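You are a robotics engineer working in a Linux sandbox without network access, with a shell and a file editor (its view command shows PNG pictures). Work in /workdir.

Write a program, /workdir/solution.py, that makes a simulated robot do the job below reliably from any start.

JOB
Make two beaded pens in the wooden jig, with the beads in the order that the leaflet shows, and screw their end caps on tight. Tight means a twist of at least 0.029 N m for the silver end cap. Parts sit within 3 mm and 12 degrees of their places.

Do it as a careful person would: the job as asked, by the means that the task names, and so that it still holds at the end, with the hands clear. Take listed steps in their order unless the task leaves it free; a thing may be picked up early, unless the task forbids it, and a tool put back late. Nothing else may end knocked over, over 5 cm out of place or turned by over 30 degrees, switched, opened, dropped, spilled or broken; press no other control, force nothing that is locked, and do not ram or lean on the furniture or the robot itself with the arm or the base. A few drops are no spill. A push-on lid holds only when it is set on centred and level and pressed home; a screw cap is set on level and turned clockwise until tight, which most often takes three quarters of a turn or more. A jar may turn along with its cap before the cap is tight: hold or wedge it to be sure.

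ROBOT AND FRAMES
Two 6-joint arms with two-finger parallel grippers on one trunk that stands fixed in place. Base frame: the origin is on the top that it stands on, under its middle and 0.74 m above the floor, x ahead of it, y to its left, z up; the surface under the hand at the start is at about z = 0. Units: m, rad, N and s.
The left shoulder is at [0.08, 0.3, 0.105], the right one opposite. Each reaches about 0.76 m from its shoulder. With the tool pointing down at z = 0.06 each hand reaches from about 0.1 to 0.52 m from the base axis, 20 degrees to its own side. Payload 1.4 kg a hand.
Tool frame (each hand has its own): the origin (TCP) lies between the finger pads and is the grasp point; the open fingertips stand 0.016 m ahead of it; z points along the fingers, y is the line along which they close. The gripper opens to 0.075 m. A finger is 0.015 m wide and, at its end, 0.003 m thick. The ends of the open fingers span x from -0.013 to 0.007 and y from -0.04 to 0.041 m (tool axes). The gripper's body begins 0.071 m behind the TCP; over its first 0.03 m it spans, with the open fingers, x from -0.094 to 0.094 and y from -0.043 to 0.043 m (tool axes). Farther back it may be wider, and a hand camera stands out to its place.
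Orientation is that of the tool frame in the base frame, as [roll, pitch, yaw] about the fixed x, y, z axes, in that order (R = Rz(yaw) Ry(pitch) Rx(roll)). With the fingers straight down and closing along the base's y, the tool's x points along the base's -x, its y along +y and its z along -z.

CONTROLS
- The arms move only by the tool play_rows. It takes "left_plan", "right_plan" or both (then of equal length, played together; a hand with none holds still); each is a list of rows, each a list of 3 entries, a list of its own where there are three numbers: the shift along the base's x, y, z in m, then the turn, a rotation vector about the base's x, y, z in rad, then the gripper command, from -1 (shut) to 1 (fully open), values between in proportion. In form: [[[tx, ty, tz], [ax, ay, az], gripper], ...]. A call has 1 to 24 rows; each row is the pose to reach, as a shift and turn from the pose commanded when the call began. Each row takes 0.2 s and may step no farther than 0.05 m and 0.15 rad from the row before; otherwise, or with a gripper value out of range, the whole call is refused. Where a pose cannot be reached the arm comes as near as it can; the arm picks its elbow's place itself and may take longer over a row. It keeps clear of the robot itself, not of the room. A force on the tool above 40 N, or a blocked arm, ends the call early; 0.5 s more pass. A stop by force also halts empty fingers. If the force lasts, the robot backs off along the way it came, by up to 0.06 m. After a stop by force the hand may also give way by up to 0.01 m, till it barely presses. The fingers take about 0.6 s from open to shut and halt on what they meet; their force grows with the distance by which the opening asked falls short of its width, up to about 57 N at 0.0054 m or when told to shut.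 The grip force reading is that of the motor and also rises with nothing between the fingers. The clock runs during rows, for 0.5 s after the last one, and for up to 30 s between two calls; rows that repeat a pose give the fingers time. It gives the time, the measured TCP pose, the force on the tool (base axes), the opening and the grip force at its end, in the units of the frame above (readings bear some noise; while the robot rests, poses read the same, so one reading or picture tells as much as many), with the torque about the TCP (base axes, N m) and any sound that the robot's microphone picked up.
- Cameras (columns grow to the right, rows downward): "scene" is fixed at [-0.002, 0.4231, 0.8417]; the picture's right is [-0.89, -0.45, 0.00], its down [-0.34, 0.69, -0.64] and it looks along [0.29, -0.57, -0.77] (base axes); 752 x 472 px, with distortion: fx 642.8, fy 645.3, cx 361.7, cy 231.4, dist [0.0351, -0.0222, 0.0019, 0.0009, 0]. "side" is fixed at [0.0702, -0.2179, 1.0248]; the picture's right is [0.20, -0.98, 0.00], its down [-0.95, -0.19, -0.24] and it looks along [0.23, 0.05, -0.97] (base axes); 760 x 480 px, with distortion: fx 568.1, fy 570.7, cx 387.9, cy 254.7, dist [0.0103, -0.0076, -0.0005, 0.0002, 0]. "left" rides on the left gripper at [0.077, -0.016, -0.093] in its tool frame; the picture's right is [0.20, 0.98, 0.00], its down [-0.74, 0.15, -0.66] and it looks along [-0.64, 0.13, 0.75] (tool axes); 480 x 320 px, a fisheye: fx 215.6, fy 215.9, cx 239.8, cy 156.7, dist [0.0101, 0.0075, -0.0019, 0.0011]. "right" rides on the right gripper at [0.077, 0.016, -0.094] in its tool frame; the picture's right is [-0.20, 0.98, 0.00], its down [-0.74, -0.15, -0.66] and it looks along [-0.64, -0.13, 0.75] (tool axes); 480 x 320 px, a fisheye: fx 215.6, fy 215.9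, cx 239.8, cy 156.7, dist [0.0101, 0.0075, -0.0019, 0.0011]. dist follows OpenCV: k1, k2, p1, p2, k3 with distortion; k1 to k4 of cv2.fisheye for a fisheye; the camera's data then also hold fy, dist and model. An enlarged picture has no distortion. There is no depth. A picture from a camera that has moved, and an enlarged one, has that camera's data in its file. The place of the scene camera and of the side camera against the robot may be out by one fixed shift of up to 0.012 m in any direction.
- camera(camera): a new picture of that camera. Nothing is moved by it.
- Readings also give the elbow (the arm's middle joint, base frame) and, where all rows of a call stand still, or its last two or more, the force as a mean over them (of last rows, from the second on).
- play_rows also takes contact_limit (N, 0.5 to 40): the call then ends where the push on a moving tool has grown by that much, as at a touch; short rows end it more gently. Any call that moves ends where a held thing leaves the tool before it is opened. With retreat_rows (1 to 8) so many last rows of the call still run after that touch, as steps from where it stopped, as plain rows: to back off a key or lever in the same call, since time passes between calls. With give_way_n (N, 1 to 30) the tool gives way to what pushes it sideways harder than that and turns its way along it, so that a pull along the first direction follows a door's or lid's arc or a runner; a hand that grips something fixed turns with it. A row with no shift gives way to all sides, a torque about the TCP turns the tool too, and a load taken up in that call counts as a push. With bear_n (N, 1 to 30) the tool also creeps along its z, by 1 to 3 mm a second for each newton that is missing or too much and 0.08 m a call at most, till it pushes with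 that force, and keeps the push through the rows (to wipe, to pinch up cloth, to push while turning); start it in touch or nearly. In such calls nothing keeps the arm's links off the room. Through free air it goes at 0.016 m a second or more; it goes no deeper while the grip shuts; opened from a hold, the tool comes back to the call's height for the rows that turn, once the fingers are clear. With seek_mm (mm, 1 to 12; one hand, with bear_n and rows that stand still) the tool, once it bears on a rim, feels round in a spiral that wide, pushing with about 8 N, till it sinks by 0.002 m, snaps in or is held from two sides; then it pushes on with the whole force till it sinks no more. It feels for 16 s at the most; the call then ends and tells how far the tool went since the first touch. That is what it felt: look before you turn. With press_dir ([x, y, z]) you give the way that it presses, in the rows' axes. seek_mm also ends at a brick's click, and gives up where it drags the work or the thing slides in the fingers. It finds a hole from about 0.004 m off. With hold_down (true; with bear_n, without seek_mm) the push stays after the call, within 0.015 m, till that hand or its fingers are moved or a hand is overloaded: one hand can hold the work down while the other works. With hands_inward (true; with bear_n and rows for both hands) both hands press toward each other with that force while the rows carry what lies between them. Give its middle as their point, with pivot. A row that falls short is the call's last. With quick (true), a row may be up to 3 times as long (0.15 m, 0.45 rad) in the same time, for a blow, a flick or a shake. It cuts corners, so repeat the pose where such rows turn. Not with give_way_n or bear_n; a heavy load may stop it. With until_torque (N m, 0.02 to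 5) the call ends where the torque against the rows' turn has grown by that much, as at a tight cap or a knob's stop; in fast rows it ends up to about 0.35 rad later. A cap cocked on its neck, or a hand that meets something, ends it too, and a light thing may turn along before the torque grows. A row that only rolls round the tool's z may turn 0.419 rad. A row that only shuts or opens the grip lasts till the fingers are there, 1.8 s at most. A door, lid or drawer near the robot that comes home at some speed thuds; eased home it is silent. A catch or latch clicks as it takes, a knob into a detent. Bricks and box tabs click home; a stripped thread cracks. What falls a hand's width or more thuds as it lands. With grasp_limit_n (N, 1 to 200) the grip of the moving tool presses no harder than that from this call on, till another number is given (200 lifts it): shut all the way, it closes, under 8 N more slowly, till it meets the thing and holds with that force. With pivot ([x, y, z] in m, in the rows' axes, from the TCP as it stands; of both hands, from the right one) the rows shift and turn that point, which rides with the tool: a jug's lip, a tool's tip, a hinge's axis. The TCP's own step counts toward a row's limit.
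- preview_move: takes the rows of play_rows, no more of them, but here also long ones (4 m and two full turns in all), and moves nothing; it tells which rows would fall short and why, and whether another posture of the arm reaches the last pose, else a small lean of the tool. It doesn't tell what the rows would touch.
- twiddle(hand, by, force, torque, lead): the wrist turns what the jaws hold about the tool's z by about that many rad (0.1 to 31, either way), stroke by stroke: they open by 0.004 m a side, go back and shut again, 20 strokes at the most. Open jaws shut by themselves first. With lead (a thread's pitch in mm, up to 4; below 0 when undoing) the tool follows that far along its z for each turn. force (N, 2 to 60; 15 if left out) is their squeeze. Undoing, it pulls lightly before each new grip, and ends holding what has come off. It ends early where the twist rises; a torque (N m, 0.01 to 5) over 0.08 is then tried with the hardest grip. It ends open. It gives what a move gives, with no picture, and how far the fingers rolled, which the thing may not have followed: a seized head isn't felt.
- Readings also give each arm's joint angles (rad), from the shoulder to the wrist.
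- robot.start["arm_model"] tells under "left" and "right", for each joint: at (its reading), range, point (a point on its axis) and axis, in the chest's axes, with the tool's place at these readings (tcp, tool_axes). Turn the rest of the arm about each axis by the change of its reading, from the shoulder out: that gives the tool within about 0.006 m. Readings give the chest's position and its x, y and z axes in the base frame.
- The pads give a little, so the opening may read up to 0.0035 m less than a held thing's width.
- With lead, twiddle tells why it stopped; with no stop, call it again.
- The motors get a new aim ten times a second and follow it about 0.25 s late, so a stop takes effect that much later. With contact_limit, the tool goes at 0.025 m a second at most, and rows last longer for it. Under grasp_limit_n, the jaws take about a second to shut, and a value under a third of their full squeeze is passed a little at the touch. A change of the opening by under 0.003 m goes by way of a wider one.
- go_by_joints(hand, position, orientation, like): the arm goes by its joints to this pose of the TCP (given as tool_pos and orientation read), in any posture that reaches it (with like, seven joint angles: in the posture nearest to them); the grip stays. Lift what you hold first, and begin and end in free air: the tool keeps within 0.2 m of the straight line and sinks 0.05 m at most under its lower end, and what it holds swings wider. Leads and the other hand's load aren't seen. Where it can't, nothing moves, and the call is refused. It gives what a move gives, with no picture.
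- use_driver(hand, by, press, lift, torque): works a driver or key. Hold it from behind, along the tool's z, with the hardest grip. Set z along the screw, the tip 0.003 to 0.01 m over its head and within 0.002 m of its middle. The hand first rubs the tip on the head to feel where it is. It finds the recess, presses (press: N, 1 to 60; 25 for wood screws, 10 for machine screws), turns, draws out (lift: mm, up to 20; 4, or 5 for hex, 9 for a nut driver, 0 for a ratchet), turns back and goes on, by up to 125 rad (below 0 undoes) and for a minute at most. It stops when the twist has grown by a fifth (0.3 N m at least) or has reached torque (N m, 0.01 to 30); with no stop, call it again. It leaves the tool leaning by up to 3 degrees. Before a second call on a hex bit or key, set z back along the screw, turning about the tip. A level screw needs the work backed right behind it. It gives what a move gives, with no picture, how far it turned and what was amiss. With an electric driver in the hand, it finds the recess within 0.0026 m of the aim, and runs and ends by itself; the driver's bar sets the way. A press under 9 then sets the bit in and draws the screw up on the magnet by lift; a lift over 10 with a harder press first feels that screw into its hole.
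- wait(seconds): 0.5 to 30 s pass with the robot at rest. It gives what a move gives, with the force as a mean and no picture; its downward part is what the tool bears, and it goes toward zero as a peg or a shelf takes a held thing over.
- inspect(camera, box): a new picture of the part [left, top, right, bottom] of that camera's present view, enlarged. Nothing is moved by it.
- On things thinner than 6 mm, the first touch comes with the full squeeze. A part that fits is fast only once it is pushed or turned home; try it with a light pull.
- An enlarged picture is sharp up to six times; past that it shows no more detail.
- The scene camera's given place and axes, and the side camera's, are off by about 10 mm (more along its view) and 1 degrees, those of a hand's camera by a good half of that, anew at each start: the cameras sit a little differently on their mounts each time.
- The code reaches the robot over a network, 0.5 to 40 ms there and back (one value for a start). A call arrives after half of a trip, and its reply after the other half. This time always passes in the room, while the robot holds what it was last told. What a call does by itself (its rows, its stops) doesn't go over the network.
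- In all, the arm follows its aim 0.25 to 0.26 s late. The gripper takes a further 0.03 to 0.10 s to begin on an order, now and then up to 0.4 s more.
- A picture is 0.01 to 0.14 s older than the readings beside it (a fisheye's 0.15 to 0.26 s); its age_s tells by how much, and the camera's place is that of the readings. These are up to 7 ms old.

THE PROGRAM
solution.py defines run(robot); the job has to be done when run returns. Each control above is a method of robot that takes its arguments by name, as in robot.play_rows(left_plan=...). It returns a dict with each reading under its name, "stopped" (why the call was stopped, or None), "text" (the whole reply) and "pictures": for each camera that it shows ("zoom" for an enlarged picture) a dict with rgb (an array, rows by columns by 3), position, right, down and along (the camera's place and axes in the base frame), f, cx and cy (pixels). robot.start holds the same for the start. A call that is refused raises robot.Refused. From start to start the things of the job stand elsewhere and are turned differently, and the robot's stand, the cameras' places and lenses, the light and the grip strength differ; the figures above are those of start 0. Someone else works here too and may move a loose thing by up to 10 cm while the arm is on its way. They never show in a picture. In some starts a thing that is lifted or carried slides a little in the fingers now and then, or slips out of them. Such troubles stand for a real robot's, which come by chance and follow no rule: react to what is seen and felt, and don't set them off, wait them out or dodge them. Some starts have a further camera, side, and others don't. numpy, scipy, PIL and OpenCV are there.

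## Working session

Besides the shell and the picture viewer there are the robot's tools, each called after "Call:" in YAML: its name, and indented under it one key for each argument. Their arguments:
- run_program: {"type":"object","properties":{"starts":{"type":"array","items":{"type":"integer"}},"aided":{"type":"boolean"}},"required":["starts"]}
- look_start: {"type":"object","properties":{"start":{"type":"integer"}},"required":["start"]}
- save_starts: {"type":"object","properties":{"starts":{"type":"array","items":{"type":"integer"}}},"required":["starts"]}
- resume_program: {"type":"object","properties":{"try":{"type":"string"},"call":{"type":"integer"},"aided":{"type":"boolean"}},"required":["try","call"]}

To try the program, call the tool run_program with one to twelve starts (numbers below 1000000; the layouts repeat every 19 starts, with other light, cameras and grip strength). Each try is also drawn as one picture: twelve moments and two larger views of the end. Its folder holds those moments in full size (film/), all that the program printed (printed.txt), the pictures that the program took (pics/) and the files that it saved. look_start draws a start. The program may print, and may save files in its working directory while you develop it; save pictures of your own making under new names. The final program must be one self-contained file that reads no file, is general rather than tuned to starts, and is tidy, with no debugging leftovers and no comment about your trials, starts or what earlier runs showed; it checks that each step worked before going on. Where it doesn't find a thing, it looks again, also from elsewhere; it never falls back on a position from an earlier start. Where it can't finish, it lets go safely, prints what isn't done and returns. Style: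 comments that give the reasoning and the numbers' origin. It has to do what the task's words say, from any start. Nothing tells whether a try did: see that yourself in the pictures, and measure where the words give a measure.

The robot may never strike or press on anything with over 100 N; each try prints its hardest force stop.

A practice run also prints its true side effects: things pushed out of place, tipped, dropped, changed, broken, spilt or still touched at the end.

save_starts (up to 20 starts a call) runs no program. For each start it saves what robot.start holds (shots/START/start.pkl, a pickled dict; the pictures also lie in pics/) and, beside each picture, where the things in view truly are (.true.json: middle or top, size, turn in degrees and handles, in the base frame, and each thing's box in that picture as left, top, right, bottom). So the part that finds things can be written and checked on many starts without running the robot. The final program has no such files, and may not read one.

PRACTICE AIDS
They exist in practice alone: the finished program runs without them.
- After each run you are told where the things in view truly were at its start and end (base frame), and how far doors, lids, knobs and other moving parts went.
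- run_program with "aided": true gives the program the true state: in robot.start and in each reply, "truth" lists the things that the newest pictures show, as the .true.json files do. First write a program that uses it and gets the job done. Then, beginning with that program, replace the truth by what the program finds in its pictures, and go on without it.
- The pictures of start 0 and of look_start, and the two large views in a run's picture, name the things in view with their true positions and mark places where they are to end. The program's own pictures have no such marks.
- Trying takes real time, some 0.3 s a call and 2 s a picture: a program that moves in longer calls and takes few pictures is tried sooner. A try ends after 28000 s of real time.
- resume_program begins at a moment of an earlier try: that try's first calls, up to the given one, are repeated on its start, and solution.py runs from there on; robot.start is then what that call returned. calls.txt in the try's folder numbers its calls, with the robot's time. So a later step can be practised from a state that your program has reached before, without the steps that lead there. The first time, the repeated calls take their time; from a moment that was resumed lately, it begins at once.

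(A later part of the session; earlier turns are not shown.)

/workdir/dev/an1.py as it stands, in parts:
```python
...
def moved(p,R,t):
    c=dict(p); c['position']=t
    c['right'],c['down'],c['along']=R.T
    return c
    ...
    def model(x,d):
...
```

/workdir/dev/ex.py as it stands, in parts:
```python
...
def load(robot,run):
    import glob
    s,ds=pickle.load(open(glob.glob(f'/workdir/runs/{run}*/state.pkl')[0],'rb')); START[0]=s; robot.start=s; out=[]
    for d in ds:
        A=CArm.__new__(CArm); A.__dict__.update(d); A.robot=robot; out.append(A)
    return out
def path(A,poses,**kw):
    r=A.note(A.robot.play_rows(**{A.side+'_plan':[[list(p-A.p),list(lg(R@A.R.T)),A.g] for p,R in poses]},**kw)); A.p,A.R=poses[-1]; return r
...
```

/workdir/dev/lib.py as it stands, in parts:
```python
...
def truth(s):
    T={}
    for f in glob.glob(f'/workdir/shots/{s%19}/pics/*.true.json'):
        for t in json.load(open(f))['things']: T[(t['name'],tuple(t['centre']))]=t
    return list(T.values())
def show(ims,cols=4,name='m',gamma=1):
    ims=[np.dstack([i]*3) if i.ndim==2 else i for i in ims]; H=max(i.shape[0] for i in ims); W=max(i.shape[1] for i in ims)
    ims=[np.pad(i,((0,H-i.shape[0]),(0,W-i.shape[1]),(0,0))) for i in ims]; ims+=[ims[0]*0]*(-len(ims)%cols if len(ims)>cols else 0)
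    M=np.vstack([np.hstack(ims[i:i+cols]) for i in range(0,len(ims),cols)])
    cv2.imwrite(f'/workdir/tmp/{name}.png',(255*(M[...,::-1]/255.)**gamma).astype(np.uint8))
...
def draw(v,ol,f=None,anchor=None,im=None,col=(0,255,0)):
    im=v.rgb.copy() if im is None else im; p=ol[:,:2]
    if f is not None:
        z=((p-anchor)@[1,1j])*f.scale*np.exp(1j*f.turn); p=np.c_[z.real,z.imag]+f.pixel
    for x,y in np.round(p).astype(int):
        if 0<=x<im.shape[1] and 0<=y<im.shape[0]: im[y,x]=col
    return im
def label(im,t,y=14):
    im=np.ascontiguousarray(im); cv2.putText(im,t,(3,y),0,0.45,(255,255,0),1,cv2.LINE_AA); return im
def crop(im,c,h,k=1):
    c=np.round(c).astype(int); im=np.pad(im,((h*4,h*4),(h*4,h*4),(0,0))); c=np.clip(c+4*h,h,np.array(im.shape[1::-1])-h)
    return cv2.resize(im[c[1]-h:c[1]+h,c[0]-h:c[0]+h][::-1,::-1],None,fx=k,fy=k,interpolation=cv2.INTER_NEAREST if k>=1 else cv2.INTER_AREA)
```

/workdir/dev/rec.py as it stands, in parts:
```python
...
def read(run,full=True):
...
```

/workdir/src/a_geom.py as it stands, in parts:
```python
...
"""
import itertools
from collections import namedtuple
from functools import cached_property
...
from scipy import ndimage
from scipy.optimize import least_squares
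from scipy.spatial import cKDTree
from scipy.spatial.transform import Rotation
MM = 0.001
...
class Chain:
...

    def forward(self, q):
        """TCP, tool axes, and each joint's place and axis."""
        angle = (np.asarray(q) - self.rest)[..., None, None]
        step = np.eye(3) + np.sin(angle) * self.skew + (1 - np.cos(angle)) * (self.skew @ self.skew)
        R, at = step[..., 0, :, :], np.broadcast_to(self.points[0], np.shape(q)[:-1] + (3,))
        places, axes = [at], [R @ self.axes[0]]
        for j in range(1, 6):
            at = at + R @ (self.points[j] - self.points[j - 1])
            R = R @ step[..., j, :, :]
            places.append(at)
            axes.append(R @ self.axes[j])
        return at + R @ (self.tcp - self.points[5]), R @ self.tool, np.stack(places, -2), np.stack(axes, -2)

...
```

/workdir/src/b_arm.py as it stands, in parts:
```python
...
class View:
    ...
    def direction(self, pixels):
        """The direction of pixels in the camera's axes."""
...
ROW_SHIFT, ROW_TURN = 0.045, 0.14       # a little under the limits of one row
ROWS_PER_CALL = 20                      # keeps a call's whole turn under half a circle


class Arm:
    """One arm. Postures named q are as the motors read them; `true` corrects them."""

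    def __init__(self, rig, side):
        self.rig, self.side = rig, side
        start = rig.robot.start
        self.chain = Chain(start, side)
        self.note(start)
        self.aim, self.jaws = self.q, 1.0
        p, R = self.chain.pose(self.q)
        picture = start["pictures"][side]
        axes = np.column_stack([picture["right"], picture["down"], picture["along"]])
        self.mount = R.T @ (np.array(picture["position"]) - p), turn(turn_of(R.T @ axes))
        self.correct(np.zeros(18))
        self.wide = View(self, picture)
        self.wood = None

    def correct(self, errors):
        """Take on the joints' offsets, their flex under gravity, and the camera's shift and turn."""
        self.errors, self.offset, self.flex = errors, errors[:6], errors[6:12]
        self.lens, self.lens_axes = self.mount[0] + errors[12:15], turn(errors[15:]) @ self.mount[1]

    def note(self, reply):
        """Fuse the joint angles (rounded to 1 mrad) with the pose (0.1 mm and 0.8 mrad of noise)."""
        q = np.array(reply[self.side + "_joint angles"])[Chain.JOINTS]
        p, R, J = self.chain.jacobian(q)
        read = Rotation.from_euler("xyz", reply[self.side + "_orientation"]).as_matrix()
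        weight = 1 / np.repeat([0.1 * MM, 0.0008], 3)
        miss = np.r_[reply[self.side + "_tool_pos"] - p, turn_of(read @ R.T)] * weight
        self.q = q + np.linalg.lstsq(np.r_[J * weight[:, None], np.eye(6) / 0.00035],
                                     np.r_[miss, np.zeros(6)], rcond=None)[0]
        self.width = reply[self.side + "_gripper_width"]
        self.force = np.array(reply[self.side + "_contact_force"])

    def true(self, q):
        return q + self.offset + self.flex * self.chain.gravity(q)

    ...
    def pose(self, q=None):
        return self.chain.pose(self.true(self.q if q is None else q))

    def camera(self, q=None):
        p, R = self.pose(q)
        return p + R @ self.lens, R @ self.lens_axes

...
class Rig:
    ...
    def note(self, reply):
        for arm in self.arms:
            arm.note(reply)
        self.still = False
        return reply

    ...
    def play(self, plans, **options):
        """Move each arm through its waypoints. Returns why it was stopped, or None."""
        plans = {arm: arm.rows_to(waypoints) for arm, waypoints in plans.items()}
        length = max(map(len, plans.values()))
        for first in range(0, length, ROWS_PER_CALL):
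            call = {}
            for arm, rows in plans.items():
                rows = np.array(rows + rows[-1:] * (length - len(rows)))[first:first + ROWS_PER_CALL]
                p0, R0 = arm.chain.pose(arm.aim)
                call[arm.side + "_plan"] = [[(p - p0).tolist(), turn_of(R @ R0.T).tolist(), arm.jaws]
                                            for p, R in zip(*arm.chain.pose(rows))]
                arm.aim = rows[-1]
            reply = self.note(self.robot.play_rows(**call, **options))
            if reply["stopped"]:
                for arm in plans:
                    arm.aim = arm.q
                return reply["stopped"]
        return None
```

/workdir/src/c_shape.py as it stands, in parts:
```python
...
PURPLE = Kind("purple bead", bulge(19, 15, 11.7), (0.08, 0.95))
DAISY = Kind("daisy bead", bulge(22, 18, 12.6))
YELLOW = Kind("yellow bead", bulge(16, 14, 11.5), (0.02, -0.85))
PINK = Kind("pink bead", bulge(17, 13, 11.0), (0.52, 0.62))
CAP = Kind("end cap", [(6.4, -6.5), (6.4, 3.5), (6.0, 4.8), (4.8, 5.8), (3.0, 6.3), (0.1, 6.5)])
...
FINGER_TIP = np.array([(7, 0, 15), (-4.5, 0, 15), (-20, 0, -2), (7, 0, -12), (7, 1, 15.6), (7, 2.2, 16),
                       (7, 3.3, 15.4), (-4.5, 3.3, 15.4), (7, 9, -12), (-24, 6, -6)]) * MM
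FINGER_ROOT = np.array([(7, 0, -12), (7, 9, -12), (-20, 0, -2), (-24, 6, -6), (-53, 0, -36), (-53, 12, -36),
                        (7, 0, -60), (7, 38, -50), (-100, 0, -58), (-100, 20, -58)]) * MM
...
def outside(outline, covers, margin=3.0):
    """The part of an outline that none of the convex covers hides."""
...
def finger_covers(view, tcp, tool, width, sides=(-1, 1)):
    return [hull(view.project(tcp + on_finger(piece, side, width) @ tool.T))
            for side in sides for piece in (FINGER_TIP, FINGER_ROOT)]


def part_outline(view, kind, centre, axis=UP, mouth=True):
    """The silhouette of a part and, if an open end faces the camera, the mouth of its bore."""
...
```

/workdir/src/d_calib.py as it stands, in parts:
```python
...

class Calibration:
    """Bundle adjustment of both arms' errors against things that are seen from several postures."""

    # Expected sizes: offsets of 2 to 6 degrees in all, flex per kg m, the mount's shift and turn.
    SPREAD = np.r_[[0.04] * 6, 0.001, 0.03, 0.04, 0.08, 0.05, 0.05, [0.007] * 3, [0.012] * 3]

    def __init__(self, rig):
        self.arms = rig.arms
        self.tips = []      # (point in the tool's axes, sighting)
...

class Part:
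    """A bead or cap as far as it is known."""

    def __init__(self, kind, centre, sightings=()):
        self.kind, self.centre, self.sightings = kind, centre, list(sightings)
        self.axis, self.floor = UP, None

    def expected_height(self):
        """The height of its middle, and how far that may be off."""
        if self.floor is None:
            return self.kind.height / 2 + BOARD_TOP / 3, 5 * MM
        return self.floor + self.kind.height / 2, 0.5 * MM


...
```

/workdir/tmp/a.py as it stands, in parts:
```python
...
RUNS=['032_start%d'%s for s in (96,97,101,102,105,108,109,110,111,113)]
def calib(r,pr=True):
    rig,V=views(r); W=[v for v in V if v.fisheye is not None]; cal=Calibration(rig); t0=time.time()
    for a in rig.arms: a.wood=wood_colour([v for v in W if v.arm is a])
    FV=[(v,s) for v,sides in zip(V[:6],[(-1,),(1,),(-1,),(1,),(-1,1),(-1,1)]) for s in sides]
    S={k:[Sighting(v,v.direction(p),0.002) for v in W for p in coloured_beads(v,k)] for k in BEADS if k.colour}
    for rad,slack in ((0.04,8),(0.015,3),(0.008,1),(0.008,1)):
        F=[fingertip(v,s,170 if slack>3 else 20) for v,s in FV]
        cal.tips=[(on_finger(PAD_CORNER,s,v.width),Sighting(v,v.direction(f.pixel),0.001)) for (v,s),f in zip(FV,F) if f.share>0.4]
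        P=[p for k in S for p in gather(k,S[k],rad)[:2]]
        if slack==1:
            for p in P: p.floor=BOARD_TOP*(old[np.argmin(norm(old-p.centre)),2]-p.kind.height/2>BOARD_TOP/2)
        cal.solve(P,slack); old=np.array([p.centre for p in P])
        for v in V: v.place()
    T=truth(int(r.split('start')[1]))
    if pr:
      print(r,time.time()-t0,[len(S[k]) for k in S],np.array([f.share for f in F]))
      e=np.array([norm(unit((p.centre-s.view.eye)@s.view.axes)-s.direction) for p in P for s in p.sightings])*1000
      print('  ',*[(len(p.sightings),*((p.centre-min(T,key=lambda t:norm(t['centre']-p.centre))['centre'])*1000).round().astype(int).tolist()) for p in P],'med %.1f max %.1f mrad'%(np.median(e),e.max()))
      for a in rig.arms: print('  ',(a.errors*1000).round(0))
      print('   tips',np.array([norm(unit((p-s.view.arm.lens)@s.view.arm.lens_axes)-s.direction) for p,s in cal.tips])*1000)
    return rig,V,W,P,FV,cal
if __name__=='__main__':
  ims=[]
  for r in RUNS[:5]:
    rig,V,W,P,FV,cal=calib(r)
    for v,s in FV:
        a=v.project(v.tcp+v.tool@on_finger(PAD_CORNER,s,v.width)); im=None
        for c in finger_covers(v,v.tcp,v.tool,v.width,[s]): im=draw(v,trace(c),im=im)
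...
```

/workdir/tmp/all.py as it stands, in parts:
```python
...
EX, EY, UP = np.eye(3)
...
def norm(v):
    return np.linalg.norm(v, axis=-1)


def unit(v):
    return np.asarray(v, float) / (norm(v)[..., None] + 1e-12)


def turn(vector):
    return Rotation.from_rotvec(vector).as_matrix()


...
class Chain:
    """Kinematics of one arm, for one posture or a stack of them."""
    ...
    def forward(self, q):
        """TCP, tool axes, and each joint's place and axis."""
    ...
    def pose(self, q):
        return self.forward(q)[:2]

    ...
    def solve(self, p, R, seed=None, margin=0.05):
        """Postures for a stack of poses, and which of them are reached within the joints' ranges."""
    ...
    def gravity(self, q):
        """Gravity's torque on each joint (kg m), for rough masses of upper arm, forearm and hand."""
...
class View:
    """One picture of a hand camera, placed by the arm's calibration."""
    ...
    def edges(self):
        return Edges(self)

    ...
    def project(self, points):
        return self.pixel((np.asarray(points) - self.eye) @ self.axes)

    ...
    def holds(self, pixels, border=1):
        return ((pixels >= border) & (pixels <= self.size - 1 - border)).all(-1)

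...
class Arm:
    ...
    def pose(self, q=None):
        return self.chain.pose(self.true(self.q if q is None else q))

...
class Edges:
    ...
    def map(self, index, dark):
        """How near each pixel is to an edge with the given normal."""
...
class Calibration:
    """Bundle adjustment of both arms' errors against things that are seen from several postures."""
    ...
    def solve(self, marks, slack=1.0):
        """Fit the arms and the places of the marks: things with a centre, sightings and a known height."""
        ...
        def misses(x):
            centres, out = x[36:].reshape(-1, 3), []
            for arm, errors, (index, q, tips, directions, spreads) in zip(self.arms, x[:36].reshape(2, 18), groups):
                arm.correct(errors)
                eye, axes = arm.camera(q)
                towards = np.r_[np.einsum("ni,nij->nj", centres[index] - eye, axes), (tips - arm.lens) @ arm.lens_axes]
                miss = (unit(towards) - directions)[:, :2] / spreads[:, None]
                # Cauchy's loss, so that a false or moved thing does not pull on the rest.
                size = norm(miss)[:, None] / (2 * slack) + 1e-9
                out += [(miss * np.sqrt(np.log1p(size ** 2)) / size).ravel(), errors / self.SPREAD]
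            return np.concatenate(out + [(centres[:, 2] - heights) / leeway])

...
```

```bash
cd /workdir && cat > tmp/b.py <<'E'
import sys,os; sys.path.insert(0,'tmp')
from a import *
D={}
for r in RUNS:
    rig,V,W,P,FV,cal=calib(r,False); T=truth(int(r.split('start')[1]))
    log=read(r,False); aims={}
    tr=np.array([min([t for t in T if t['name'][:3]==p.kind.name[:3]],key=lambda t:norm(t['centre']-p.centre))['centre'] for p in P],float)
    for t,p in zip(tr,P): t[2]=p.kind.height/2+0.01*(t[2]>0.013)
    G=[]
    for a in rig.arms:
        Wa=[v for v in W if v.arm is a]; prev={id(v):Wa[max(i-1,0)].q for i,v in enumerate(Wa)}
        S=[(i,s) for i,p in enumerate(P) for s in p.sightings if s.view.arm is a]
        G.append(dict(chain=a.chain.__dict__,mount=a.mount,i=np.array([i for i,s in S]),q=np.array([s.view.q for i,s in S]),sg=np.array([np.tanh((s.view.q-prev[id(s.view)])/0.02) for i,s in S]),d=np.array([s.direction for i,s in S]),tp=np.array([p for p,s in cal.tips if s.view.arm is a]),td=np.array([s.direction for p,s in cal.tips if s.view.arm is a])))
    D[r]=(tr,np.array([p.centre for p in P]),G)
pickle.dump(D,open('tmp/ba.pkl','wb'))
E
python3 tmp/b.py; cat > tmp/c.py <<'E'
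import sys; sys.path.insert(0,'dev')
from lib import *
D=pickle.load(open('tmp/ba.pkl','rb'))
def fit(r,sp,lm):
    tr,c0,G=D[r]; n=len(sp)
    for g in G: c=Chain.__new__(Chain); c.__dict__=g['chain']; g['c']=c; g['g']=c.gravity(g['q'])
    def res(x):
        C=x[2*n:].reshape(-1,3); out=[]; ot=[]
        for g,e in zip(G,x[:2*n].reshape(2,n)):
            p,R=g['c'].pose(g['q']+e[:6]+e[6:12]*g['g']+e[18:24]*g['sg']+e[24:30]*(g['q']-g['q'].mean(0))); lens=g['mount'][0]+e[12:15]; la=turn(e[15:18])@g['mount'][1]
            p=p+e[30:33]
            d=unit(np.einsum('ni,nij->nj',C[g['i']]-p-R@lens,R@la)); d[:,:2]*=1+e[33]
            out.append((d-g['d'])[:,:2]/0.0015); ot.append((unit((g['tp']-lens)@la)-g['td'])[:,:2]/0.001)
        return np.concatenate(out+ot).ravel(),sum(map(len,out))*2
    x=np.r_[np.zeros(2*n),tr.ravel()]; x0=x.copy(); s=np.r_[sp,sp,np.tile([lm,lm,0.0003],len(tr))]
    for it in range(12):
        f,m=res(x); Jm=np.array([(res(x+np.eye(len(x))[k]*1e-6)[0]-f)/1e-6 for k in range(len(x))]).T*s
        w=np.repeat(1/(1+(norm(f.reshape(-1,2))/(3*max(1,8-2*it)))**2),2); H=Jm.T*w@Jm+np.eye(len(x))
        x=x-s*np.linalg.solve(H,Jm.T@(w*f)+(x-x0)/s)
    sd=np.sqrt(np.diag(np.linalg.inv(H)))*s
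    return np.median(norm(f[:m].reshape(-1,2)))*1.5,x[:2*n].reshape(2,n),(x-x0)[2*n:].reshape(-1,3),sd[2*n:].reshape(-1,3)
base=np.r_[Calibration.SPREAD,np.full(16,1e-7)]
def var(**k):
    s=base.copy()
    for n,sl in dict(lash=slice(18,24),gain=slice(24,30),shift=slice(30,33),f=slice(33,34),flex=slice(7,12)).items():
        if n in k: s[sl]=k[n]
    return s
if __name__=='__main__':
  for name,sp in (('base',base),('lash',var(lash=0.004)),('gain',var(gain=0.01)),('lash+gain',var(lash=0.004,gain=0.01)),('lash+shift',var(lash=0.004,shift=0.01)),('lash+f',var(lash=0.004,f=0.02))):
    A=[fit(r,sp,0.0004) for r in D]; B=[fit(r,sp,1.) for r in D]
    print(name,'fixed',np.array([a[0] for a in A]),'free',np.array([b[0] for b in B]).mean().round(2),'err',np.array([norm(b[2]).mean()*1000 for b in B]).round(),'sd',np.mean([b[3].mean(0) for b in B],0)*1000)
    E=np.concatenate([a[1] for a in A])*1000; print('    mean',E.mean(0)[sp>1e-6].round(1)); print('    std ',E.std(0)[sp>1e-6].round(1))
E
python3 tmp/c.py
```

```text
base fixed [ 4.34  2.88  2.92 10.07  4.82  4.07  4.87  3.19  3.74  4.4 ] free 2.04 err [17.  4.  4. 24. 15. 15. 12.  8. 12.  9.] sd [0.79 0.77 0.27]
    mean [ -2.4  12.8 -15.6  15.7   2.9  -1.5   0.    0.4   1.9 -10.9  12.8  -0.4   1.5  -1.6   0.5  -4.   -9.1  -1.2]
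    std  [10.3 45.6 43.4 56.2 29.1 33.7  0.  32.  14.7 61.  10.3  1.   5.2  3.1  5.   7.1  9.8  6.2]
lash fixed [3.02 2.49 1.74 4.71 2.63 3.1  2.76 1.82 2.95 2.52] free 1.39 err [17.  5.  4. 22. 14. 15. 10.  7. 11.  7.] sd [0.97 0.89 0.27]
    mean [  0.6  15.  -13.   14.3   5.2   0.8   0.   -6.4  -6.2  32.    2.6  -0.7   1.3  -1.8   0.4  -5.3  -7.7  -2.3  -3.2  -1.4  -0.7   1.   -1.9  -0.9]
    std  [10.3 45.8 38.1 52.1 28.7 34.1  0.  37.2 15.3 35.6 10.9  1.   5.2  3.1  5.1  7.4 10.3  6.   3.6  3.9  2.   2.6  2.5  3.2]
gain fixed [2.41 2.53 2.24 4.84 2.34 3.05 4.2  3.03 2.91 3.12] free 1.76 err [14.  4.  4. 23. 14. 15. 12. 11. 13. 10.] sd [1.02 1.59 0.27]
    mean [ -2.   14.9 -17.5  16.9   3.3  -0.7   0.   -2.4   0.8  -2.3  12.8   0.    1.5  -1.6   0.6  -4.   -9.7  -1.2  -3.1  -1.8  -0.7  -2.2  -5.9   1.9]
    std  [11.  47.7 40.  50.3 28.7 33.5  0.  23.9 14.1 46.7  6.5  0.1  5.   3.2  5.1  6.6  6.   5.7 17.4  5.3  6.   2.5  9.7  3.8]
lash+gain fixed [1.39 1.7  1.39 3.88 2.29 2.5  2.55 1.72 2.31 2.12] free 1.22 err [15.  5.  2. 21. 14. 15. 11.  9. 13. 10.] sd [1.18 1.64 0.27]
    mean [  1.1  16.7 -14.5  15.4   5.9   0.5   0.  -11.3  -5.1  16.5   5.6  -0.    1.3  -1.7   0.4  -4.6  -7.4  -1.8  -2.6  -0.9  -0.4   0.4  -1.7  -1.7  -0.7  -2.5  -2.6  -0.5   0.4   1.9]
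    std  [11.1 45.1 34.4 46.4 28.2 32.9  0.  23.8 14.1 28.4  3.9  0.1  4.9  3.2  5.   6.6  5.7  5.7  1.2  2.9  2.6  1.6  2.2  3.4 18.1  4.9  5.8  1.9  6.2  4. ]
lash+shift fixed [0.89 1.12 1.78 1.51 1.04 1.33 1.08 0.98 1.56 1.95] free 1.18 err [11.  8.  4. 16. 12. 17.  8.  5.  8.  5.] sd [7.92 9.04 0.27]
    mean [ 6.1  8.3 -5.  11.3  3.9  3.9  0.   0.6 -3.2 31.8  7.6 -0.4  1.3 -1.6  0.6 -3.6 -8.6 -1.4 -2.3 -1.2 -0.1  0.1 -1.5 -0.6  2.8 -0.4  1. ]
    std  [ 8.   6.3 11.6 38.5 26.6 32.   0.   6.7  5.8 29.6  7.   0.7  4.9  3.4  5.1  6.4  5.5  5.6  0.6  1.7  0.7  1.   1.1  1.1 10.8  2.8  2.8]
lash+f fixed [2.56 2.55 1.54 4.84 3.09 2.42 3.02 1.67 2.86 2.63] free 1.33 err [17.  5.  4. 22. 14. 15. 11.  8. 12.  8.] sd [0.99 0.91 0.27]
    mean [  0.1  10.1 -14.1  17.2   4.8   0.5   0.   -3.6  -7.8  35.3   3.   -0.6   0.8  -1.8  -0.   -5.5  -3.   -2.3  -3.7  -1.   -0.5   0.6  -2.3  -0.6   3.6]
    std  [10.6 48.7 38.5 51.1 28.7 34.3  0.  38.4 15.6 30.8 11.3  0.9  4.9  3.1  5.3  7.  10.3  5.9  3.8  4.   1.8  2.6  2.5  3.5  4.1]
```

```bash
cd /workdir && cat > tmp/d.py <<'E'
import sys; sys.path.insert(0,'tmp')
from c import *
for r in D:
    st=read(r,False)[0]; a=fit(r,var(lash=0.003,shift=0.02),0.0004)
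    print(r,'%.2f'%a[0],st['chest position'],np.array(st['arm_model']['left']['point'][0])*1000,np.array(st['arm_model']['right']['point'][0])*1000,(a[1][:,30:33]*1000).round(1).tolist(),(a[1][:,0]*1000).round(),(a[1][:,[1,2]]*1000).round().tolist())
print(st['arm_model']['left'])
E
python3 tmp/d.py
```

```text
032_start96 0.89 [0.0, 0.0, 0.1049] [ 60.  300.  -40.9] [  60.  -300.   -40.9] [[-8.4, 0.9, 0.8], [15.1, 0.8, 5.1]] [ 7. 20.] [[9.0, -14.0], [3.0, 21.0]]
032_start97 1.10 [-0.0001, -0.0001, 0.1049] [ 60.  300.  -40.9] [  60.  -300.   -40.9] [[-6.6, 2.7, -2.3], [-7.3, -0.2, 0.5]] [ 4. -0.] [[14.0, -26.0], [6.0, -11.0]]
032_start101 1.74 [0.0001, 0.0001, 0.1048] [ 60.  300.  -40.9] [  60.  -300.   -40.9] [[-5.4, 2.6, -0.6], [1.2, -3.3, -0.1]] [7. 4.] [[10.0, -11.0], [16.0, -13.0]]
032_start102 1.45 [0.0, 0.0, 0.105] [ 60.  300.  -40.9] [  60.  -300.   -40.9] [[18.3, 3.6, -1.8], [-16.4, -8.3, 4.3]] [  5. -12.] [[1.0, 2.0], [20.0, -9.0]]
032_start105 1.01 [-0.0001, -0.0001, 0.1049] [ 60.  300.  -40.9] [  60.  -300.   -40.9] [[11.3, 0.8, -5.0], [15.1, 0.3, -5.1]] [17.  1.] [[-3.0, -15.0], [-4.0, -5.0]]
032_start108 1.36 [-0.0, -0.0, 0.1051] [ 60.  300.  -40.9] [  60.  -300.   -40.9] [[-17.3, 0.9, -0.8], [-8.8, -3.4, 4.3]] [-10.  -2.] [[19.0, -22.0], [8.0, -3.0]]
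032_start109 1.08 [-0.0, 0.0, 0.105] [ 60.  300.  -40.9] [  60.  -300.   -40.9] [[18.5, 1.9, 4.1], [3.8, 1.6, 2.9]] [ 3. 10.] [[3.0, 18.0], [10.0, 3.0]]
032_start110 0.94 [0.0001, 0.0001, 0.105] [ 60.  300.  -40.9] [  60.  -300.   -40.9] [[5.1, -1.5, 3.7], [5.9, -5.3, 1.7]] [12.  3.] [[14.0, -8.0], [11.0, 1.0]]
032_start111 1.58 [0.0002, 0.0002, 0.1048] [ 60.  300.  -40.9] [  60.  -300.   -40.9] [[6.2, 0.4, 1.7], [14.6, 0.6, 7.2]] [11. 11.] [[7.0, -5.0], [9.0, 20.0]]
032_start113 1.97 [-0.0001, 0.0001, 0.1051] [ 60.  300.  -40.9] [  60.  -300.   -40.9] [[2.2, -0.8, 2.0], [10.0, -2.8, 0.5]] [13. 15.] [[8.0, -5.0], [1.0, -1.0]]
{'at': [0.00716, 0.44227, 0.0, 1.3247, 1.3933, 1.56608, 0.0089], 'range': [[-2.58309, 3.01942], [-1.53589, 2.05949], [0.0, 0.0], [0.03491, 3.05433], [-1.53589, 1.53589], [0.03491, 3.10669], [-2.05949, 2.05949]], 'point': [[0.06, 0.3, -0.0409], [0.08, 0.2998, 0.0], [0.08, 0.2998, 0.0], [0.193, 0.299, 0.2386], [0.445, 0.2972, 0.2497], [0.4831, 0.297, 0.175], [0.4429, 0.2971, 0.1404]], 'axis': [[0.0, 0.0, -1.0], [0.0071, 1.0, 0.0], [0.0, 0.0, 0.0], [0.0071, 1.0, 0.0], [0.0071, 1.0, 0.0], [0.9998, -0.0071, -0.0186], [0.0187, 0.0046, 0.9998]], 'slides': [False, False, False, False, False, False, False], 'tcp': [0.3965, 0.2964, 0.0103], 'tool_axes': [[-0.9998, -0.0018, 0.0187], [-0.0019, 1.0, -0.0046], [-0.0187, -0.0046, -0.9998]]}
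```

```bash
cd /workdir && cat > tmp/c.py <<'E'
import sys; sys.path.insert(0,'dev')
from lib import *
D=pickle.load(open('tmp/ba.pkl','rb'))
SL=dict(off=(0,6),flex=(6,12),lens=(12,15),rot=(15,18),lash=(18,24),gain=(24,30),shift=(30,33),f=(33,34),tilt=(34,36),links=(36,40),sh2=(40,43))
def fit(r,sp,lm):
    tr,c0,G=D[r]; n=len(sp)
    for g in G: c=Chain.__new__(Chain); c.__dict__=g['chain']; g['c']=c; g['g']=c.gravity(g['q'])
    def res(x):
        C=x[2*n:].reshape(-1,3); out=[]; ot=[]
        for g,e in zip(G,x[:2*n].reshape(2,n)):
            q=g['q']+e[:6]+e[6:12]*g['g']+e[18:24]*g['sg']+e[24:30]*(g['q']-g['q'].mean(0))
            p,R,pl,ax=g['c'].forward(q); lens=g['mount'][0]+e[12:15]; la=turn(e[15:18])@g['mount'][1]
            p=p+np.einsum('j,nji->ni',e[36:40],unit(np.diff(pl,axis=1)[:,1:]))
            p=p+e[40]*np.cross(ax[:,1],UP)+e[41]*ax[:,1]
            T=turn([e[34],e[35],0]); p=(p-pl[:,0])@T.T+pl[:,0]+e[30:33]; R=T@R
            d=unit(np.einsum('ni,nij->nj',C[g['i']]-p-R@lens,R@la)); d[:,:2]*=1+e[33]
            out.append((d-g['d'])[:,:2]/0.001); ot.append((unit((g['tp']-lens)@la)-g['td'])[:,:2]/0.001)
        return np.concatenate(out+ot).ravel(),sum(map(len,out))*2
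    x=np.r_[np.zeros(2*n),tr.ravel()]; x0=x.copy(); s=np.r_[sp,sp,np.tile([lm,lm,0.0003],len(tr))]; K=np.nonzero(s>1e-6)[0]
    for it in range(8):
        f,m=res(x); Jm=np.array([(res(x+np.eye(len(x))[k]*1e-6)[0]-f)/1e-6 for k in K]).T*s[K]
        w=np.repeat(1/(1+(norm(f.reshape(-1,2))/(3*max(1,8-2*it)))**2),2); H=Jm.T*w@Jm+np.eye(len(K))
        x[K]-=s[K]*np.linalg.solve(H,Jm.T@(w*f)+((x-x0)/s)[K])
    cost=9*np.log1p((norm(f.reshape(-1,2))/3)**2).sum()+(((x-x0)/s)**2).sum()+np.linalg.slogdet(H)[1]
    return np.median(norm(f[:m].reshape(-1,2))),x[:2*n].reshape(2,n),(x-x0)[2*n:].reshape(-1,3),cost
def var(**k):
    s=np.r_[Calibration.SPREAD,np.full(25,1e-7)]; k.setdefault('lash',0.002)
    for n,v in k.items(): s[slice(*SL[n])]=v
    return s
def test(**k):
    A=[fit(r,var(**k),0.0004) for r in D]; E=np.concatenate([a[1] for a in A])*1000
    print(k,'res %.2f cost %.0f'%(np.mean([a[0] for a in A]),np.mean([a[3] for a in A])),*[f'\n     {n} {E.mean(0)[slice(*SL[n])].round(1)} sd {E.std(0)[slice(*SL[n])].round(1)}' for n in k])
    return E
if __name__=='__main__':
    test(shift=0.012); test(tilt=0.04); test(links=0.01); test(sh2=0.012); test(shift=0.012,tilt=0.01); test(shift=0.012,links=0.003); test(shift=0.012,f=0.01); test(shift=0.012,gain=0.005); test(shift=0.012,sh2=0.004)
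E
python3 tmp/c.py
```

```text
{'shift': 0.012} res 1.14 cost 448 
     shift [ 2.8 -0.5  1.3] sd [10.9  2.9  3.5]
{'tilt': 0.04} res 2.06 cost 650 
     tilt [ -2.5 -16. ] sd [14.  33.1]
{'links': 0.01} res 2.16 cost 746 
     links [-2.   3.8 -2.6  0.3] sd [ 6.1 10.2  6.5 10.4]
{'sh2': 0.012} res 2.39 cost 747 
     sh2 [ 3.2 -0.5  0. ] sd [5.3 6.2 0. ]
{'shift': 0.012, 'tilt': 0.01} res 0.91 cost 396 
     shift [ 1.2 -0.4  0.8] sd [10.7  2.3  2.4] 
     tilt [ -1.9 -13.6] sd [6.2 7.4]
{'shift': 0.012, 'links': 0.003} res 1.09 cost 448 
     shift [ 3.  -0.5 -0.5] sd [11.   2.9  3.2] 
     links [-1.1  0.4 -0.4 -0.9] sd [1.5 1.4 1.  2.1]
{'shift': 0.012, 'f': 0.01} res 1.12 cost 446 
     shift [ 3.  -0.6  0.3] sd [10.9  2.9  3.5] 
     f [3.1] sd [2.3]
{'shift': 0.012, 'gain': 0.005} res 1.06 cost 450 
     shift [ 3.5 -0.6  0.7] sd [11.2  2.9  3.7] 
     gain [ 2.  -0.3 -2.7 -0.1 -0.6  0.4] sd [2.6 0.5 2.8 0.5 3.4 1.6]
{'shift': 0.012, 'sh2': 0.004} res 1.12 cost 446 
     shift [ 3.  -0.6  0.3] sd [11.   3.3  2.7] 
     sh2 [0.6 0.1 0. ] sd [2.5 2.7 0. ]
```

```bash
cd /workdir && cat > tmp/d.py <<'E'
import sys; sys.path.insert(0,'tmp')
from c import *
np.set_printoptions(precision=1,suppress=True,linewidth=200)
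E=test(shift=0.012,tilt=0.02,off=[.02,.02,.02,.04,.04,.04],flex=[1e-7,.02,.02,.05,.03,1e-7],lash=0.002,lens=0.007,rot=0.012)
print(np.c_[E[:,:6],E[:,7:10],E[:,12:18],E[:,30:33],E[:,34:36]].round().astype(int))
E
python3 tmp/d.py
```

```text
{'shift': 0.012, 'tilt': 0.02, 'off': [0.02, 0.02, 0.02, 0.04, 0.04, 0.04], 'flex': [1e-07, 0.02, 0.02, 0.05, 0.03, 1e-07], 'lash': 0.002, 'lens': 0.007, 'rot': 0.012} res 0.91 cost 390 
     shift [ 1.1 -0.4  0.4] sd [10.7  2.3  2.2] 
     tilt [ -2.3 -14.8] sd [6.7 7.8] 
     off [ 1.8 13.4 -1.2  6.3  1.7  1.1] sd [ 8.3  6.2  8.2 40.4 27.1 32.6] 
     flex [ 0.   1.6 -2.3 27.7  6.3  0. ] sd [ 0.   5.5  3.6 22.1  4.3  0. ] 
     lash [-2.5 -0.3  0.3 -0.4 -1.3 -0.4] sd [0.7 1.  0.5 0.5 0.8 0.6] 
     lens [ 1.3 -1.5  0.7] sd [4.9 3.4 5.1] 
     rot [-3.4 -9.  -1.7] sd [6.3 5.7 5.4]
[[  7   9 -11 -26  15  42   3  -7  60   1  -1  -6  -7 -11  -3  -9   1   0  -1  -4]
 [ 19   7   6  53  64  19  19   1   6   1  -3  -4   4  -9   4  14   1   1  -5 -12]
 [ -3  14 -14 -21 -21 -13  -4  -9  26   9  -1  -3   1 -15  -3  -8   2  -1   4 -13]
 [ -3  19   6 -42  -4   4  -3  -1   3  -9  -3  10  -3  -8 -11  -9   0   4  -8 -22]
 [  3  15   0 -35   6  11  -3  -2   7   7 -10  -7  -7  -6   6  -8   1  -1  -4 -19]
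 [ -1  20   5 -13  -9  20   2   1  34  -2  -1  -2  -1  -6   2  -1  -2   2  -6 -27]
 [ -1  14   5  61  -4  16   0  -3  29   4  -4   2  -9 -14   2  17   3  -2   1 -16]
 [-17  -2 -10 -61 -70  -5  -1  -1   8   5  -3  -2   0   0   4 -17  -6   2 -22  -4]
 [ 10  11  -7  37  32  -8  -2  -3  16  -6   0  -1 -11   0  -5   7  -2  -3  -1 -18]
 [ -3  19   3  55   1 -24  -3  -2  67  -5   1   7   0  -4   1  12   1  -3  -2 -24]
 [-14   8 -17 -60 -38 -42  -6  -5 -15   0   1   9  -6  -8  -3 -18   0  -1  13  -7]
 [ -8  13  -3 -37 -23   6  -2  -1  10  10  -6  -5 -12 -15   2 -11  -2   6 -10  -3]
 [  2   4  10  75  -3 -25  -2   2  58  -3  -3   6 -17 -20  -5  18   2   2   2  -2]
 [ 10  17   7   3  26 -21   7   4   8   4   0  -5  -7  -3 -11   2   1   1   3 -19]
 [  5  17  -5  11   8 -32   9  -3  51   6   6  -1  -9 -14  -6   2  -2   0   2 -20]
 [  2   8  -3  25  -8  82   3  -3  40   3   3  -1   5  -9 -10   5  -5   0  -6  -6]
 [  6  21  -6  25  12  -8   0  -8  30  -2  -5   7   4 -12  -4   5   0  -1   2 -20]
 [  5  15  11  45   6 -61   7   1  29   2   1   5  -3 -14  -3  12   1   2  -2 -16]
 [  8  22  -9   8  24   5   2  -7  30  -2  -4   3   6 -13   3   1  -1  -1  -1 -18]
 [  9  17   9  24  22  56   3   1  59   2   1   3   4   2   8   7  -2   0  -4 -27]]
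```

```bash
cd /workdir
python3 - <<'E'
p='/workdir/src/a_geom.py'; s=open(p).read()
s=s.replace("import itertools\n","import copy\nimport itertools\n")
s=s.replace('''    def forward(self, q):''','''    def moved(self, shift, lean):
        """The same arm on a base that is shifted and leans."""
        other, R = copy.copy(self), turn(lean)
        other.points, other.tcp = ((p - self.base) @ R.T + self.base + shift for p in (self.points, self.tcp))
        other.axes, other.tool, other.skew = self.axes @ R.T, R @ self.tool, R @ self.skew @ R.T
        return other

    def forward(self, q):''')
open(p,'w').write(s)
p='/workdir/src/b_arm.py'; s=open(p).read()
s=s.replace('''ROWS_PER_CALL = 20                      # keeps a call's whole turn under half a circle
''','''ROWS_PER_CALL = 20                      # keeps a call's whole turn under half a circle
PLAY = np.array([2.5, 0.4, 0.2, 0.4, 1.3, 0.4]) / 1000      # each link trails its motor by so much
''')
s=s.replace('''    """One arm. Postures named q are as the motors read them; `true` corrects them."""''','''    """One arm. Postures named q are the motors' readings less their play; `true` corrects them."""''')
s=s.replace('''        self.note(start)
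''','''        self.q = self.chain.rest
        self.note(start)
''')
s=s.replace("np.zeros(18)","np.zeros(24)")
s=s.replace('''        """Take on the joints' offsets, their flex under gravity, and the camera's shift and turn."""''','''        """Take on the joints' offsets and flex under gravity, and the shift and turn of camera and base."""''')
s=s.replace('''turn(errors[15:]) @ self.mount[1]
''','''turn(errors[15:18]) @ self.mount[1]
        self.model = self.chain.moved(errors[18:21], errors[21:])
''')
s=s.replace('''        self.q = q + np.linalg.lstsq(np.r_[J * weight[:, None], np.eye(6) / 0.00035],
                                     np.r_[miss, np.zeros(6)], rcond=None)[0]
''','''        self.motors = q + np.linalg.lstsq(np.r_[J * weight[:, None], np.eye(6) / 0.00035],
                                          np.r_[miss, np.zeros(6)], rcond=None)[0]
        self.q = np.clip(self.q, self.motors - PLAY, self.motors + PLAY)
''')
s=s.replace("return self.chain.pose(self.true(self.q if q is None else q))","return self.model.pose(self.true(self.q if q is None else q))")
s=s.replace('''        p, R = self.chain.pose(self.q)
        self.aim = self.q
''','''        p, R = self.chain.pose(self.motors)
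        self.aim = self.motors
''').replace("arm.aim = arm.q","arm.aim = arm.motors")
open(p,'w').write(s)
p='/workdir/src/d_calib.py'; s=open(p).read()
a=s.index("class Calibration:"); b=s.index("class Part:")
s=s[:a]+'''def robust_fit(misses, start, centre, spread, slack, rounds):
    """Gauss-Newton with Cauchy's weights on pairs of misses, each value held near its centre by its spread."""
    x = start.copy()
    for _ in range(rounds):
        miss = misses(x)
        J = np.array([(misses(x + step) - miss).ravel() for step in np.diag(spread * 1e-4)]).T * 1e4
        weight = np.repeat(1 / (1 + (norm(miss) / (3 * slack)) ** 2), 2) / slack
        x -= spread * np.linalg.solve(J.T * weight @ J + np.eye(len(x)),
                                      J.T @ (weight * miss.ravel()) + (x - centre) / spread)
    misses(x)
    return x


class Calibration:
    """Bundle adjustment of both arms' errors against things that are seen from several postures."""

    SPREAD = np.r_[0.012, 0.015, 0.012, 0.04, 0.035, 0.035,     # joint offsets: 2 to 6 degrees, most in the wrist
                   1e-6, 0.015, 0.015, 0.05, 0.03, 1e-6,        # flex per kg m
                   [0.006] * 3, [0.01] * 3,                     # the camera's shift and turn
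                   0.012, 0.004, 0.004, 0.008, 0.015, 1e-6]     # the base's shift and lean

    def __init__(self, rig):
        self.arms = rig.arms
        self.tips = []      # (point in the tool's axes, sighting)

    def solve(self, marks, slack=1.0, rounds=3):
        """Fit the arms and the places of the marks: things with a centre, sightings and a known height."""
        groups = []
        for arm in self.arms:
            seen = [(i, s) for i, mark in enumerate(marks) for s in mark.sightings if s.view.arm is arm]
            tips = [(point, s) for point, s in self.tips if s.view.arm is arm]
            both = [s for _, s in seen + tips]
            groups.append((np.array([i for i, _ in seen], int), np.reshape([s.view.q for _, s in seen], (-1, 6)),
                           np.reshape([point for point, _ in tips], (-1, 3)),
                           np.reshape([s.direction for s in both], (-1, 3)), np.array([s.spread for s in both])))
        cameras = {}

        def misses(x):
            centres, out = x[48:].reshape(-1, 3), []
            for arm, errors, (index, q, tips, directions, spreads) in zip(self.arms, x[:48].reshape(2, 24), groups):
                if cameras.get(arm, [None])[0] != errors.tobytes():
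                    arm.correct(errors.copy())
                    # The fingertips are read only some millimetres wrong in the starting posture.
                    home = (arm.pose(arm.chain.rest)[0] - arm.chain.tcp)[:2] / (5 * MM)
                    cameras[arm] = errors.tobytes(), *arm.camera(q), home
                _, eye, axes, home = cameras[arm]
                towards = np.r_[np.einsum("ni,nij->nj", centres[index] - eye, axes), (tips - arm.lens) @ arm.lens_axes]
                out += [(unit(towards) - directions)[:, :2] / spreads[:, None], [home]]
            return np.concatenate(out)

        heights = [mark.expected_height() for mark in marks]
        x = robust_fit(misses, np.concatenate([arm.errors for arm in self.arms] + [mark.centre for mark in marks]),
                       np.concatenate([np.zeros(48)] + [[*m.centre[:2], z] for m, (z, _) in zip(marks, heights)]),
                       np.concatenate([self.SPREAD] * 2 + [[0.1, 0.1, leeway] for _, leeway in heights]), slack, rounds)
        for mark, centre in zip(marks, x[48:].reshape(-1, 3)):
            mark.centre = centre


'''+s[b:]
open(p,'w').write(s)
p='/workdir/src/a_geom.py'; s=open(p).read(); s=s.replace("from scipy.optimize import least_squares\n",""); open(p,'w').write(s)
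s=open('tmp/a.py').read()
s=s.replace("RUNS[:5]","RUNS").replace("v.direction(p),0.002","v.direction(p),0.0012").replace("      for a in rig.arms: print('  ',(a.errors*1000).round(0))\n      print('   tips'","      0 and print('   tips'").replace("print(r,time.time()-t0,[len(S[k]) for k in S],np.array([f.share for f in F]))","print(r,'%.1f'%(time.time()-t0),end='')").replace("    for v,s in FV:\n        a=","    for v,s in FV*(len(ims)<32):\n        a=")
open('tmp/a.py','w').write(s)
E
python3 tmp/a.py
```

```text
032_start96 1.3   (10, -1, -2, 0) (7, 2, 1, 0) (10, 1, 0, 0) (5, 3, 1, 0) (11, 1, 0, -1) (3, 4, 0, 0) med 1.1 max 3.5 mrad
032_start97 1.3   (9, 2, -2, 0) (6, 3, 1, 0) (9, 4, -1, 0) (8, 2, 0, 0) (13, 2, 1, 0) (10, 2, -1, 0) med 0.8 max 4.6 mrad
032_start101 1.3   (10, 0, 0, 0) (9, 0, -1, 0) (8, 2, -2, 0) (3, 2, 0, 0) (7, 0, -1, -1) (3, 4, 1, -1) med 1.0 max 3.3 mrad
032_start102 1.4   (10, 1, 0, -1) (8, 1, 4, 0) (10, 0, 0, -1) (7, -1, 2, 0) (11, -1, 0, -1) (10, -1, 3, 0) med 1.3 max 4.1 mrad
032_start105 1.3   (13, 0, 0, 0) (9, -2, -1, 0) (4, 2, 1, 0) (4, -2, -2, 0) (14, -1, 0, 0) (11, 0, -1, -1) med 1.0 max 2.4 mrad
032_start108 1.1   (13, 2, -1, -1) (2, 3, 3, 0) (6, 3, 0, -1) (5, 4, 2, 0) (10, 3, 0, 0) (6, 4, 1, 0) med 1.3 max 4.1 mrad
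032_start109 1.2   (7, -2, -4, 0) (6, 2, -1, 0) (14, 0, -3, -1) (10, 0, -1, 0) (11, -1, -1, 0) (11, -1, -2, 0) med 1.4 max 4.0 mrad
032_start110 1.3   (11, -1, 0, 0) (11, 0, 1, 0) (12, 2, 2, 0) (7, 0, 3, 0) (11, 1, 2, 0) (9, 2, 2, 0) med 0.8 max 3.6 mrad
032_start111 1.2   (14, 0, -2, 0) (11, -1, 0, 0) (11, -1, -2, 0) (6, 0, 1, 0) (7, 3, 1, -1) (4, 0, -1, -1) med 1.3 max 3.6 mrad
032_start113 1.2   (13, 0, -1, 0) (10, 0, 2, 0) (12, 4, 2, 0) (12, 2, -1, 0) (10, 0, 2, -1) (8, -1, 0, -1) med 1.4 max 3.8 mrad
```

View /workdir/tmp/m.png

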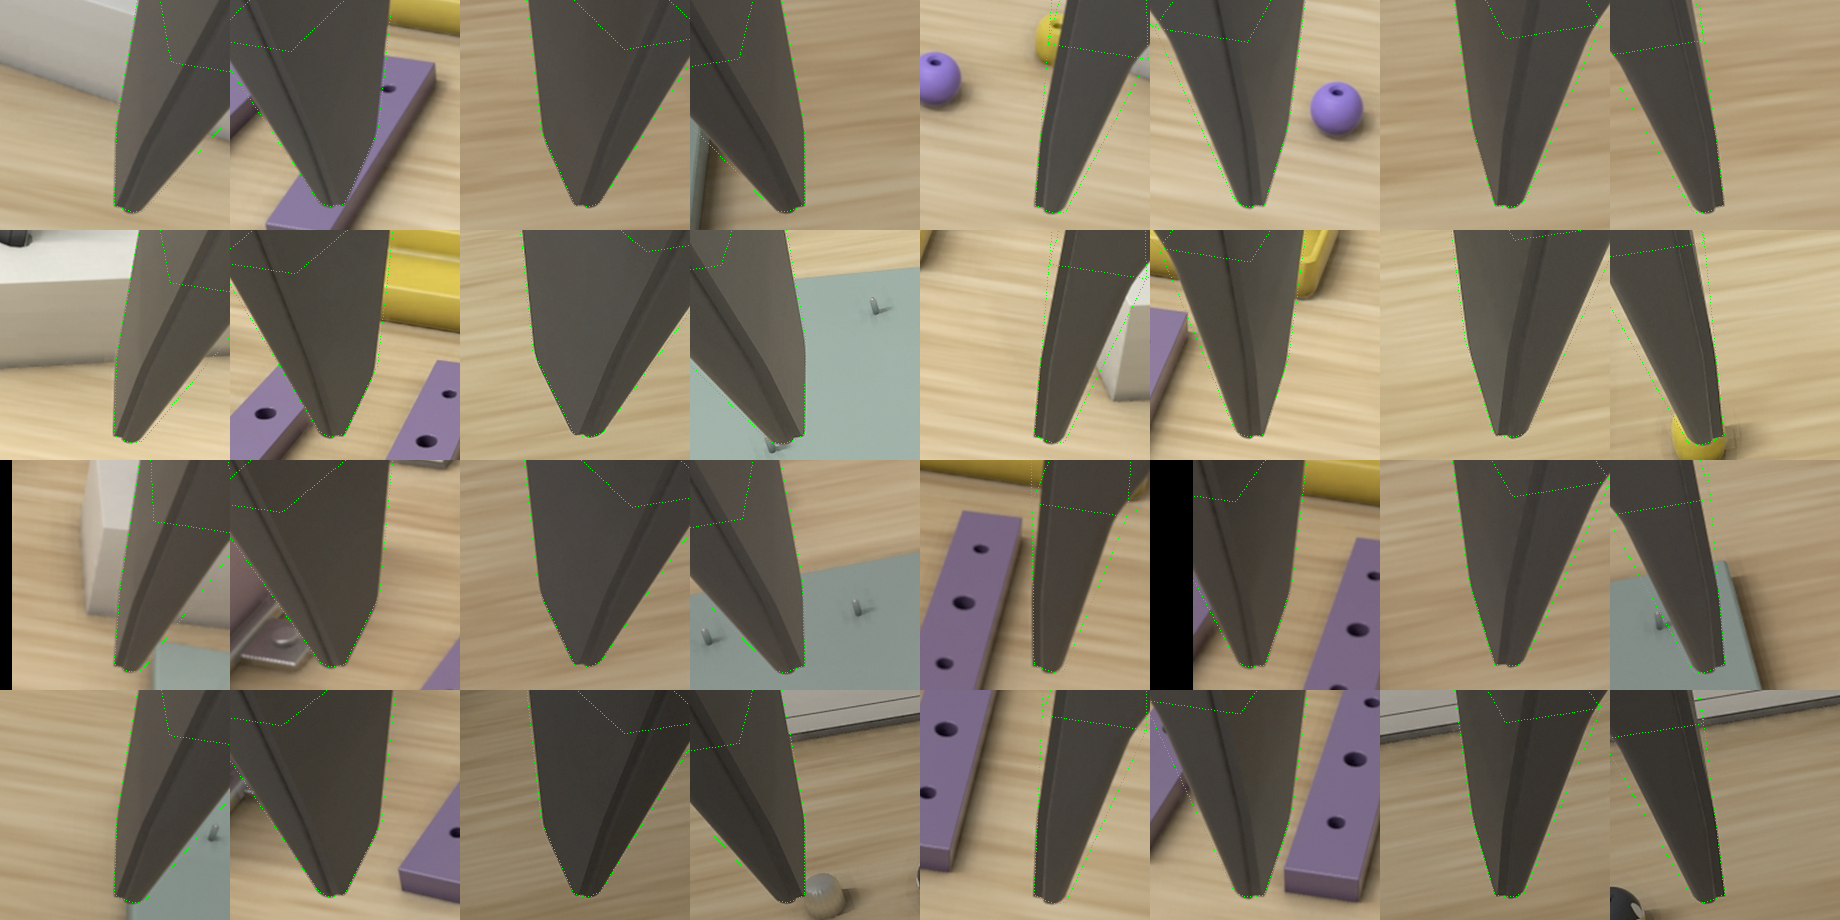

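```bash
cd /workdir && sed -i 's/(-4.5, 3.3, 15.4), (7, 9, -12), (-24, 6, -6)\]/(-4.5, 2.3, 15.4), (7, 9, -12), (-24, 4, -6)]/; s/(-20, 0, -2), (-24, 6, -6), (-53/(-20, 0, -2), (-24, 4, -6), (-53/' src/c_shape.py && cat > tmp/b.py <<'E'
import sys,os; sys.path.insert(0,'tmp')
from a import *
K={'pur':PURPLE,'bla':DAISY,'yel':YELLOW,'pin':PINK,'sil':CAP}; Z=[]
for r in RUNS:
    rig,V,W,P,FV,cal=calib(r,False); T=[t for t in truth(int(r.split('start')[1])) if t['name'][:3] in K and max(t['size'])<0.03]
    for v in V[6:]:
        if v.fisheye is None:
            for t in T:
                c=np.array(t['centre']); k=K[t['name'][:3]]; c[2]=k.height/2+0.01*(c[2]>0.013)
                if v.holds(v.project(c),80) and len(outside(np.c_[v.project(c)[None],[[1,0]]],finger_covers(v,v.tcp,v.tool,v.width),60)):
                    d=dict(v.__dict__); d.pop('arm'); d.pop('pic'); d.pop('edges',0); d['wood']=v.arm.wood; Z.append((r,t,c,d))
pickle.dump(Z,open('tmp/z.pkl','wb')); print(len(Z))
E
python3 tmp/b.py; cat > tmp/c.py <<'E'
import sys; sys.path.insert(0,'dev')
from lib import *
K={'pur':PURPLE,'bla':DAISY,'yel':YELLOW,'pin':PINK,'sil':CAP}
def zs():
    for r,t,c,d in pickle.load(open('tmp/z.pkl','rb')):
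        v=View.__new__(View); v.__dict__=d; v.arm=type('A',(),dict(wood=d['wood'])); yield r,t,c,K[t['name'][:3]],v
if __name__=='__main__':
  S={}; I={}
  for r,t,c,k,v in zs():
    if t['tilt']>5: continue
    a=v.project(c); ol=part_outline(v,k,c); f=v.edges.fit(ol,a,30,grow=0.06); S.setdefault(k.name,[]).append((f.scale,f.share,norm(c-v.eye)))
    I.setdefault(k.name,[]).append((norm(c-v.eye),label(crop(draw(v,ol,f,a),f.pixel,62,1.5),'%.2f %.3f'%(f.share,f.scale)))); del v.edges
  for k in S: s=np.array(S[k]); print(k,len(s),'scale %.3f +- %.3f'%(np.median(s[:,0]),s[:,0].std()),'share',np.percentile(s[:,1],[0,10,50,90]))
  show([im for k in I for d,im in sorted(I[k],key=lambda x:x[0])[:20:2]],10,gamma=0.7)
E
python3 tmp/c.py
```

```text
467
daisy bead 95 scale 0.940 +- 0.016 share [0.58 0.63 0.69 0.74]
purple bead 101 scale 0.945 +- 0.010 share [0.23 0.69 0.79 0.83]
end cap 84 scale 0.995 +- 0.031 share [0.49 0.56 0.69 0.8 ]
yellow bead 83 scale 0.985 +- 0.028 share [0.38 0.58 0.65 0.71]
pink bead 82 scale 0.942 +- 0.047 share [0.5  0.56 0.69 0.79]
```

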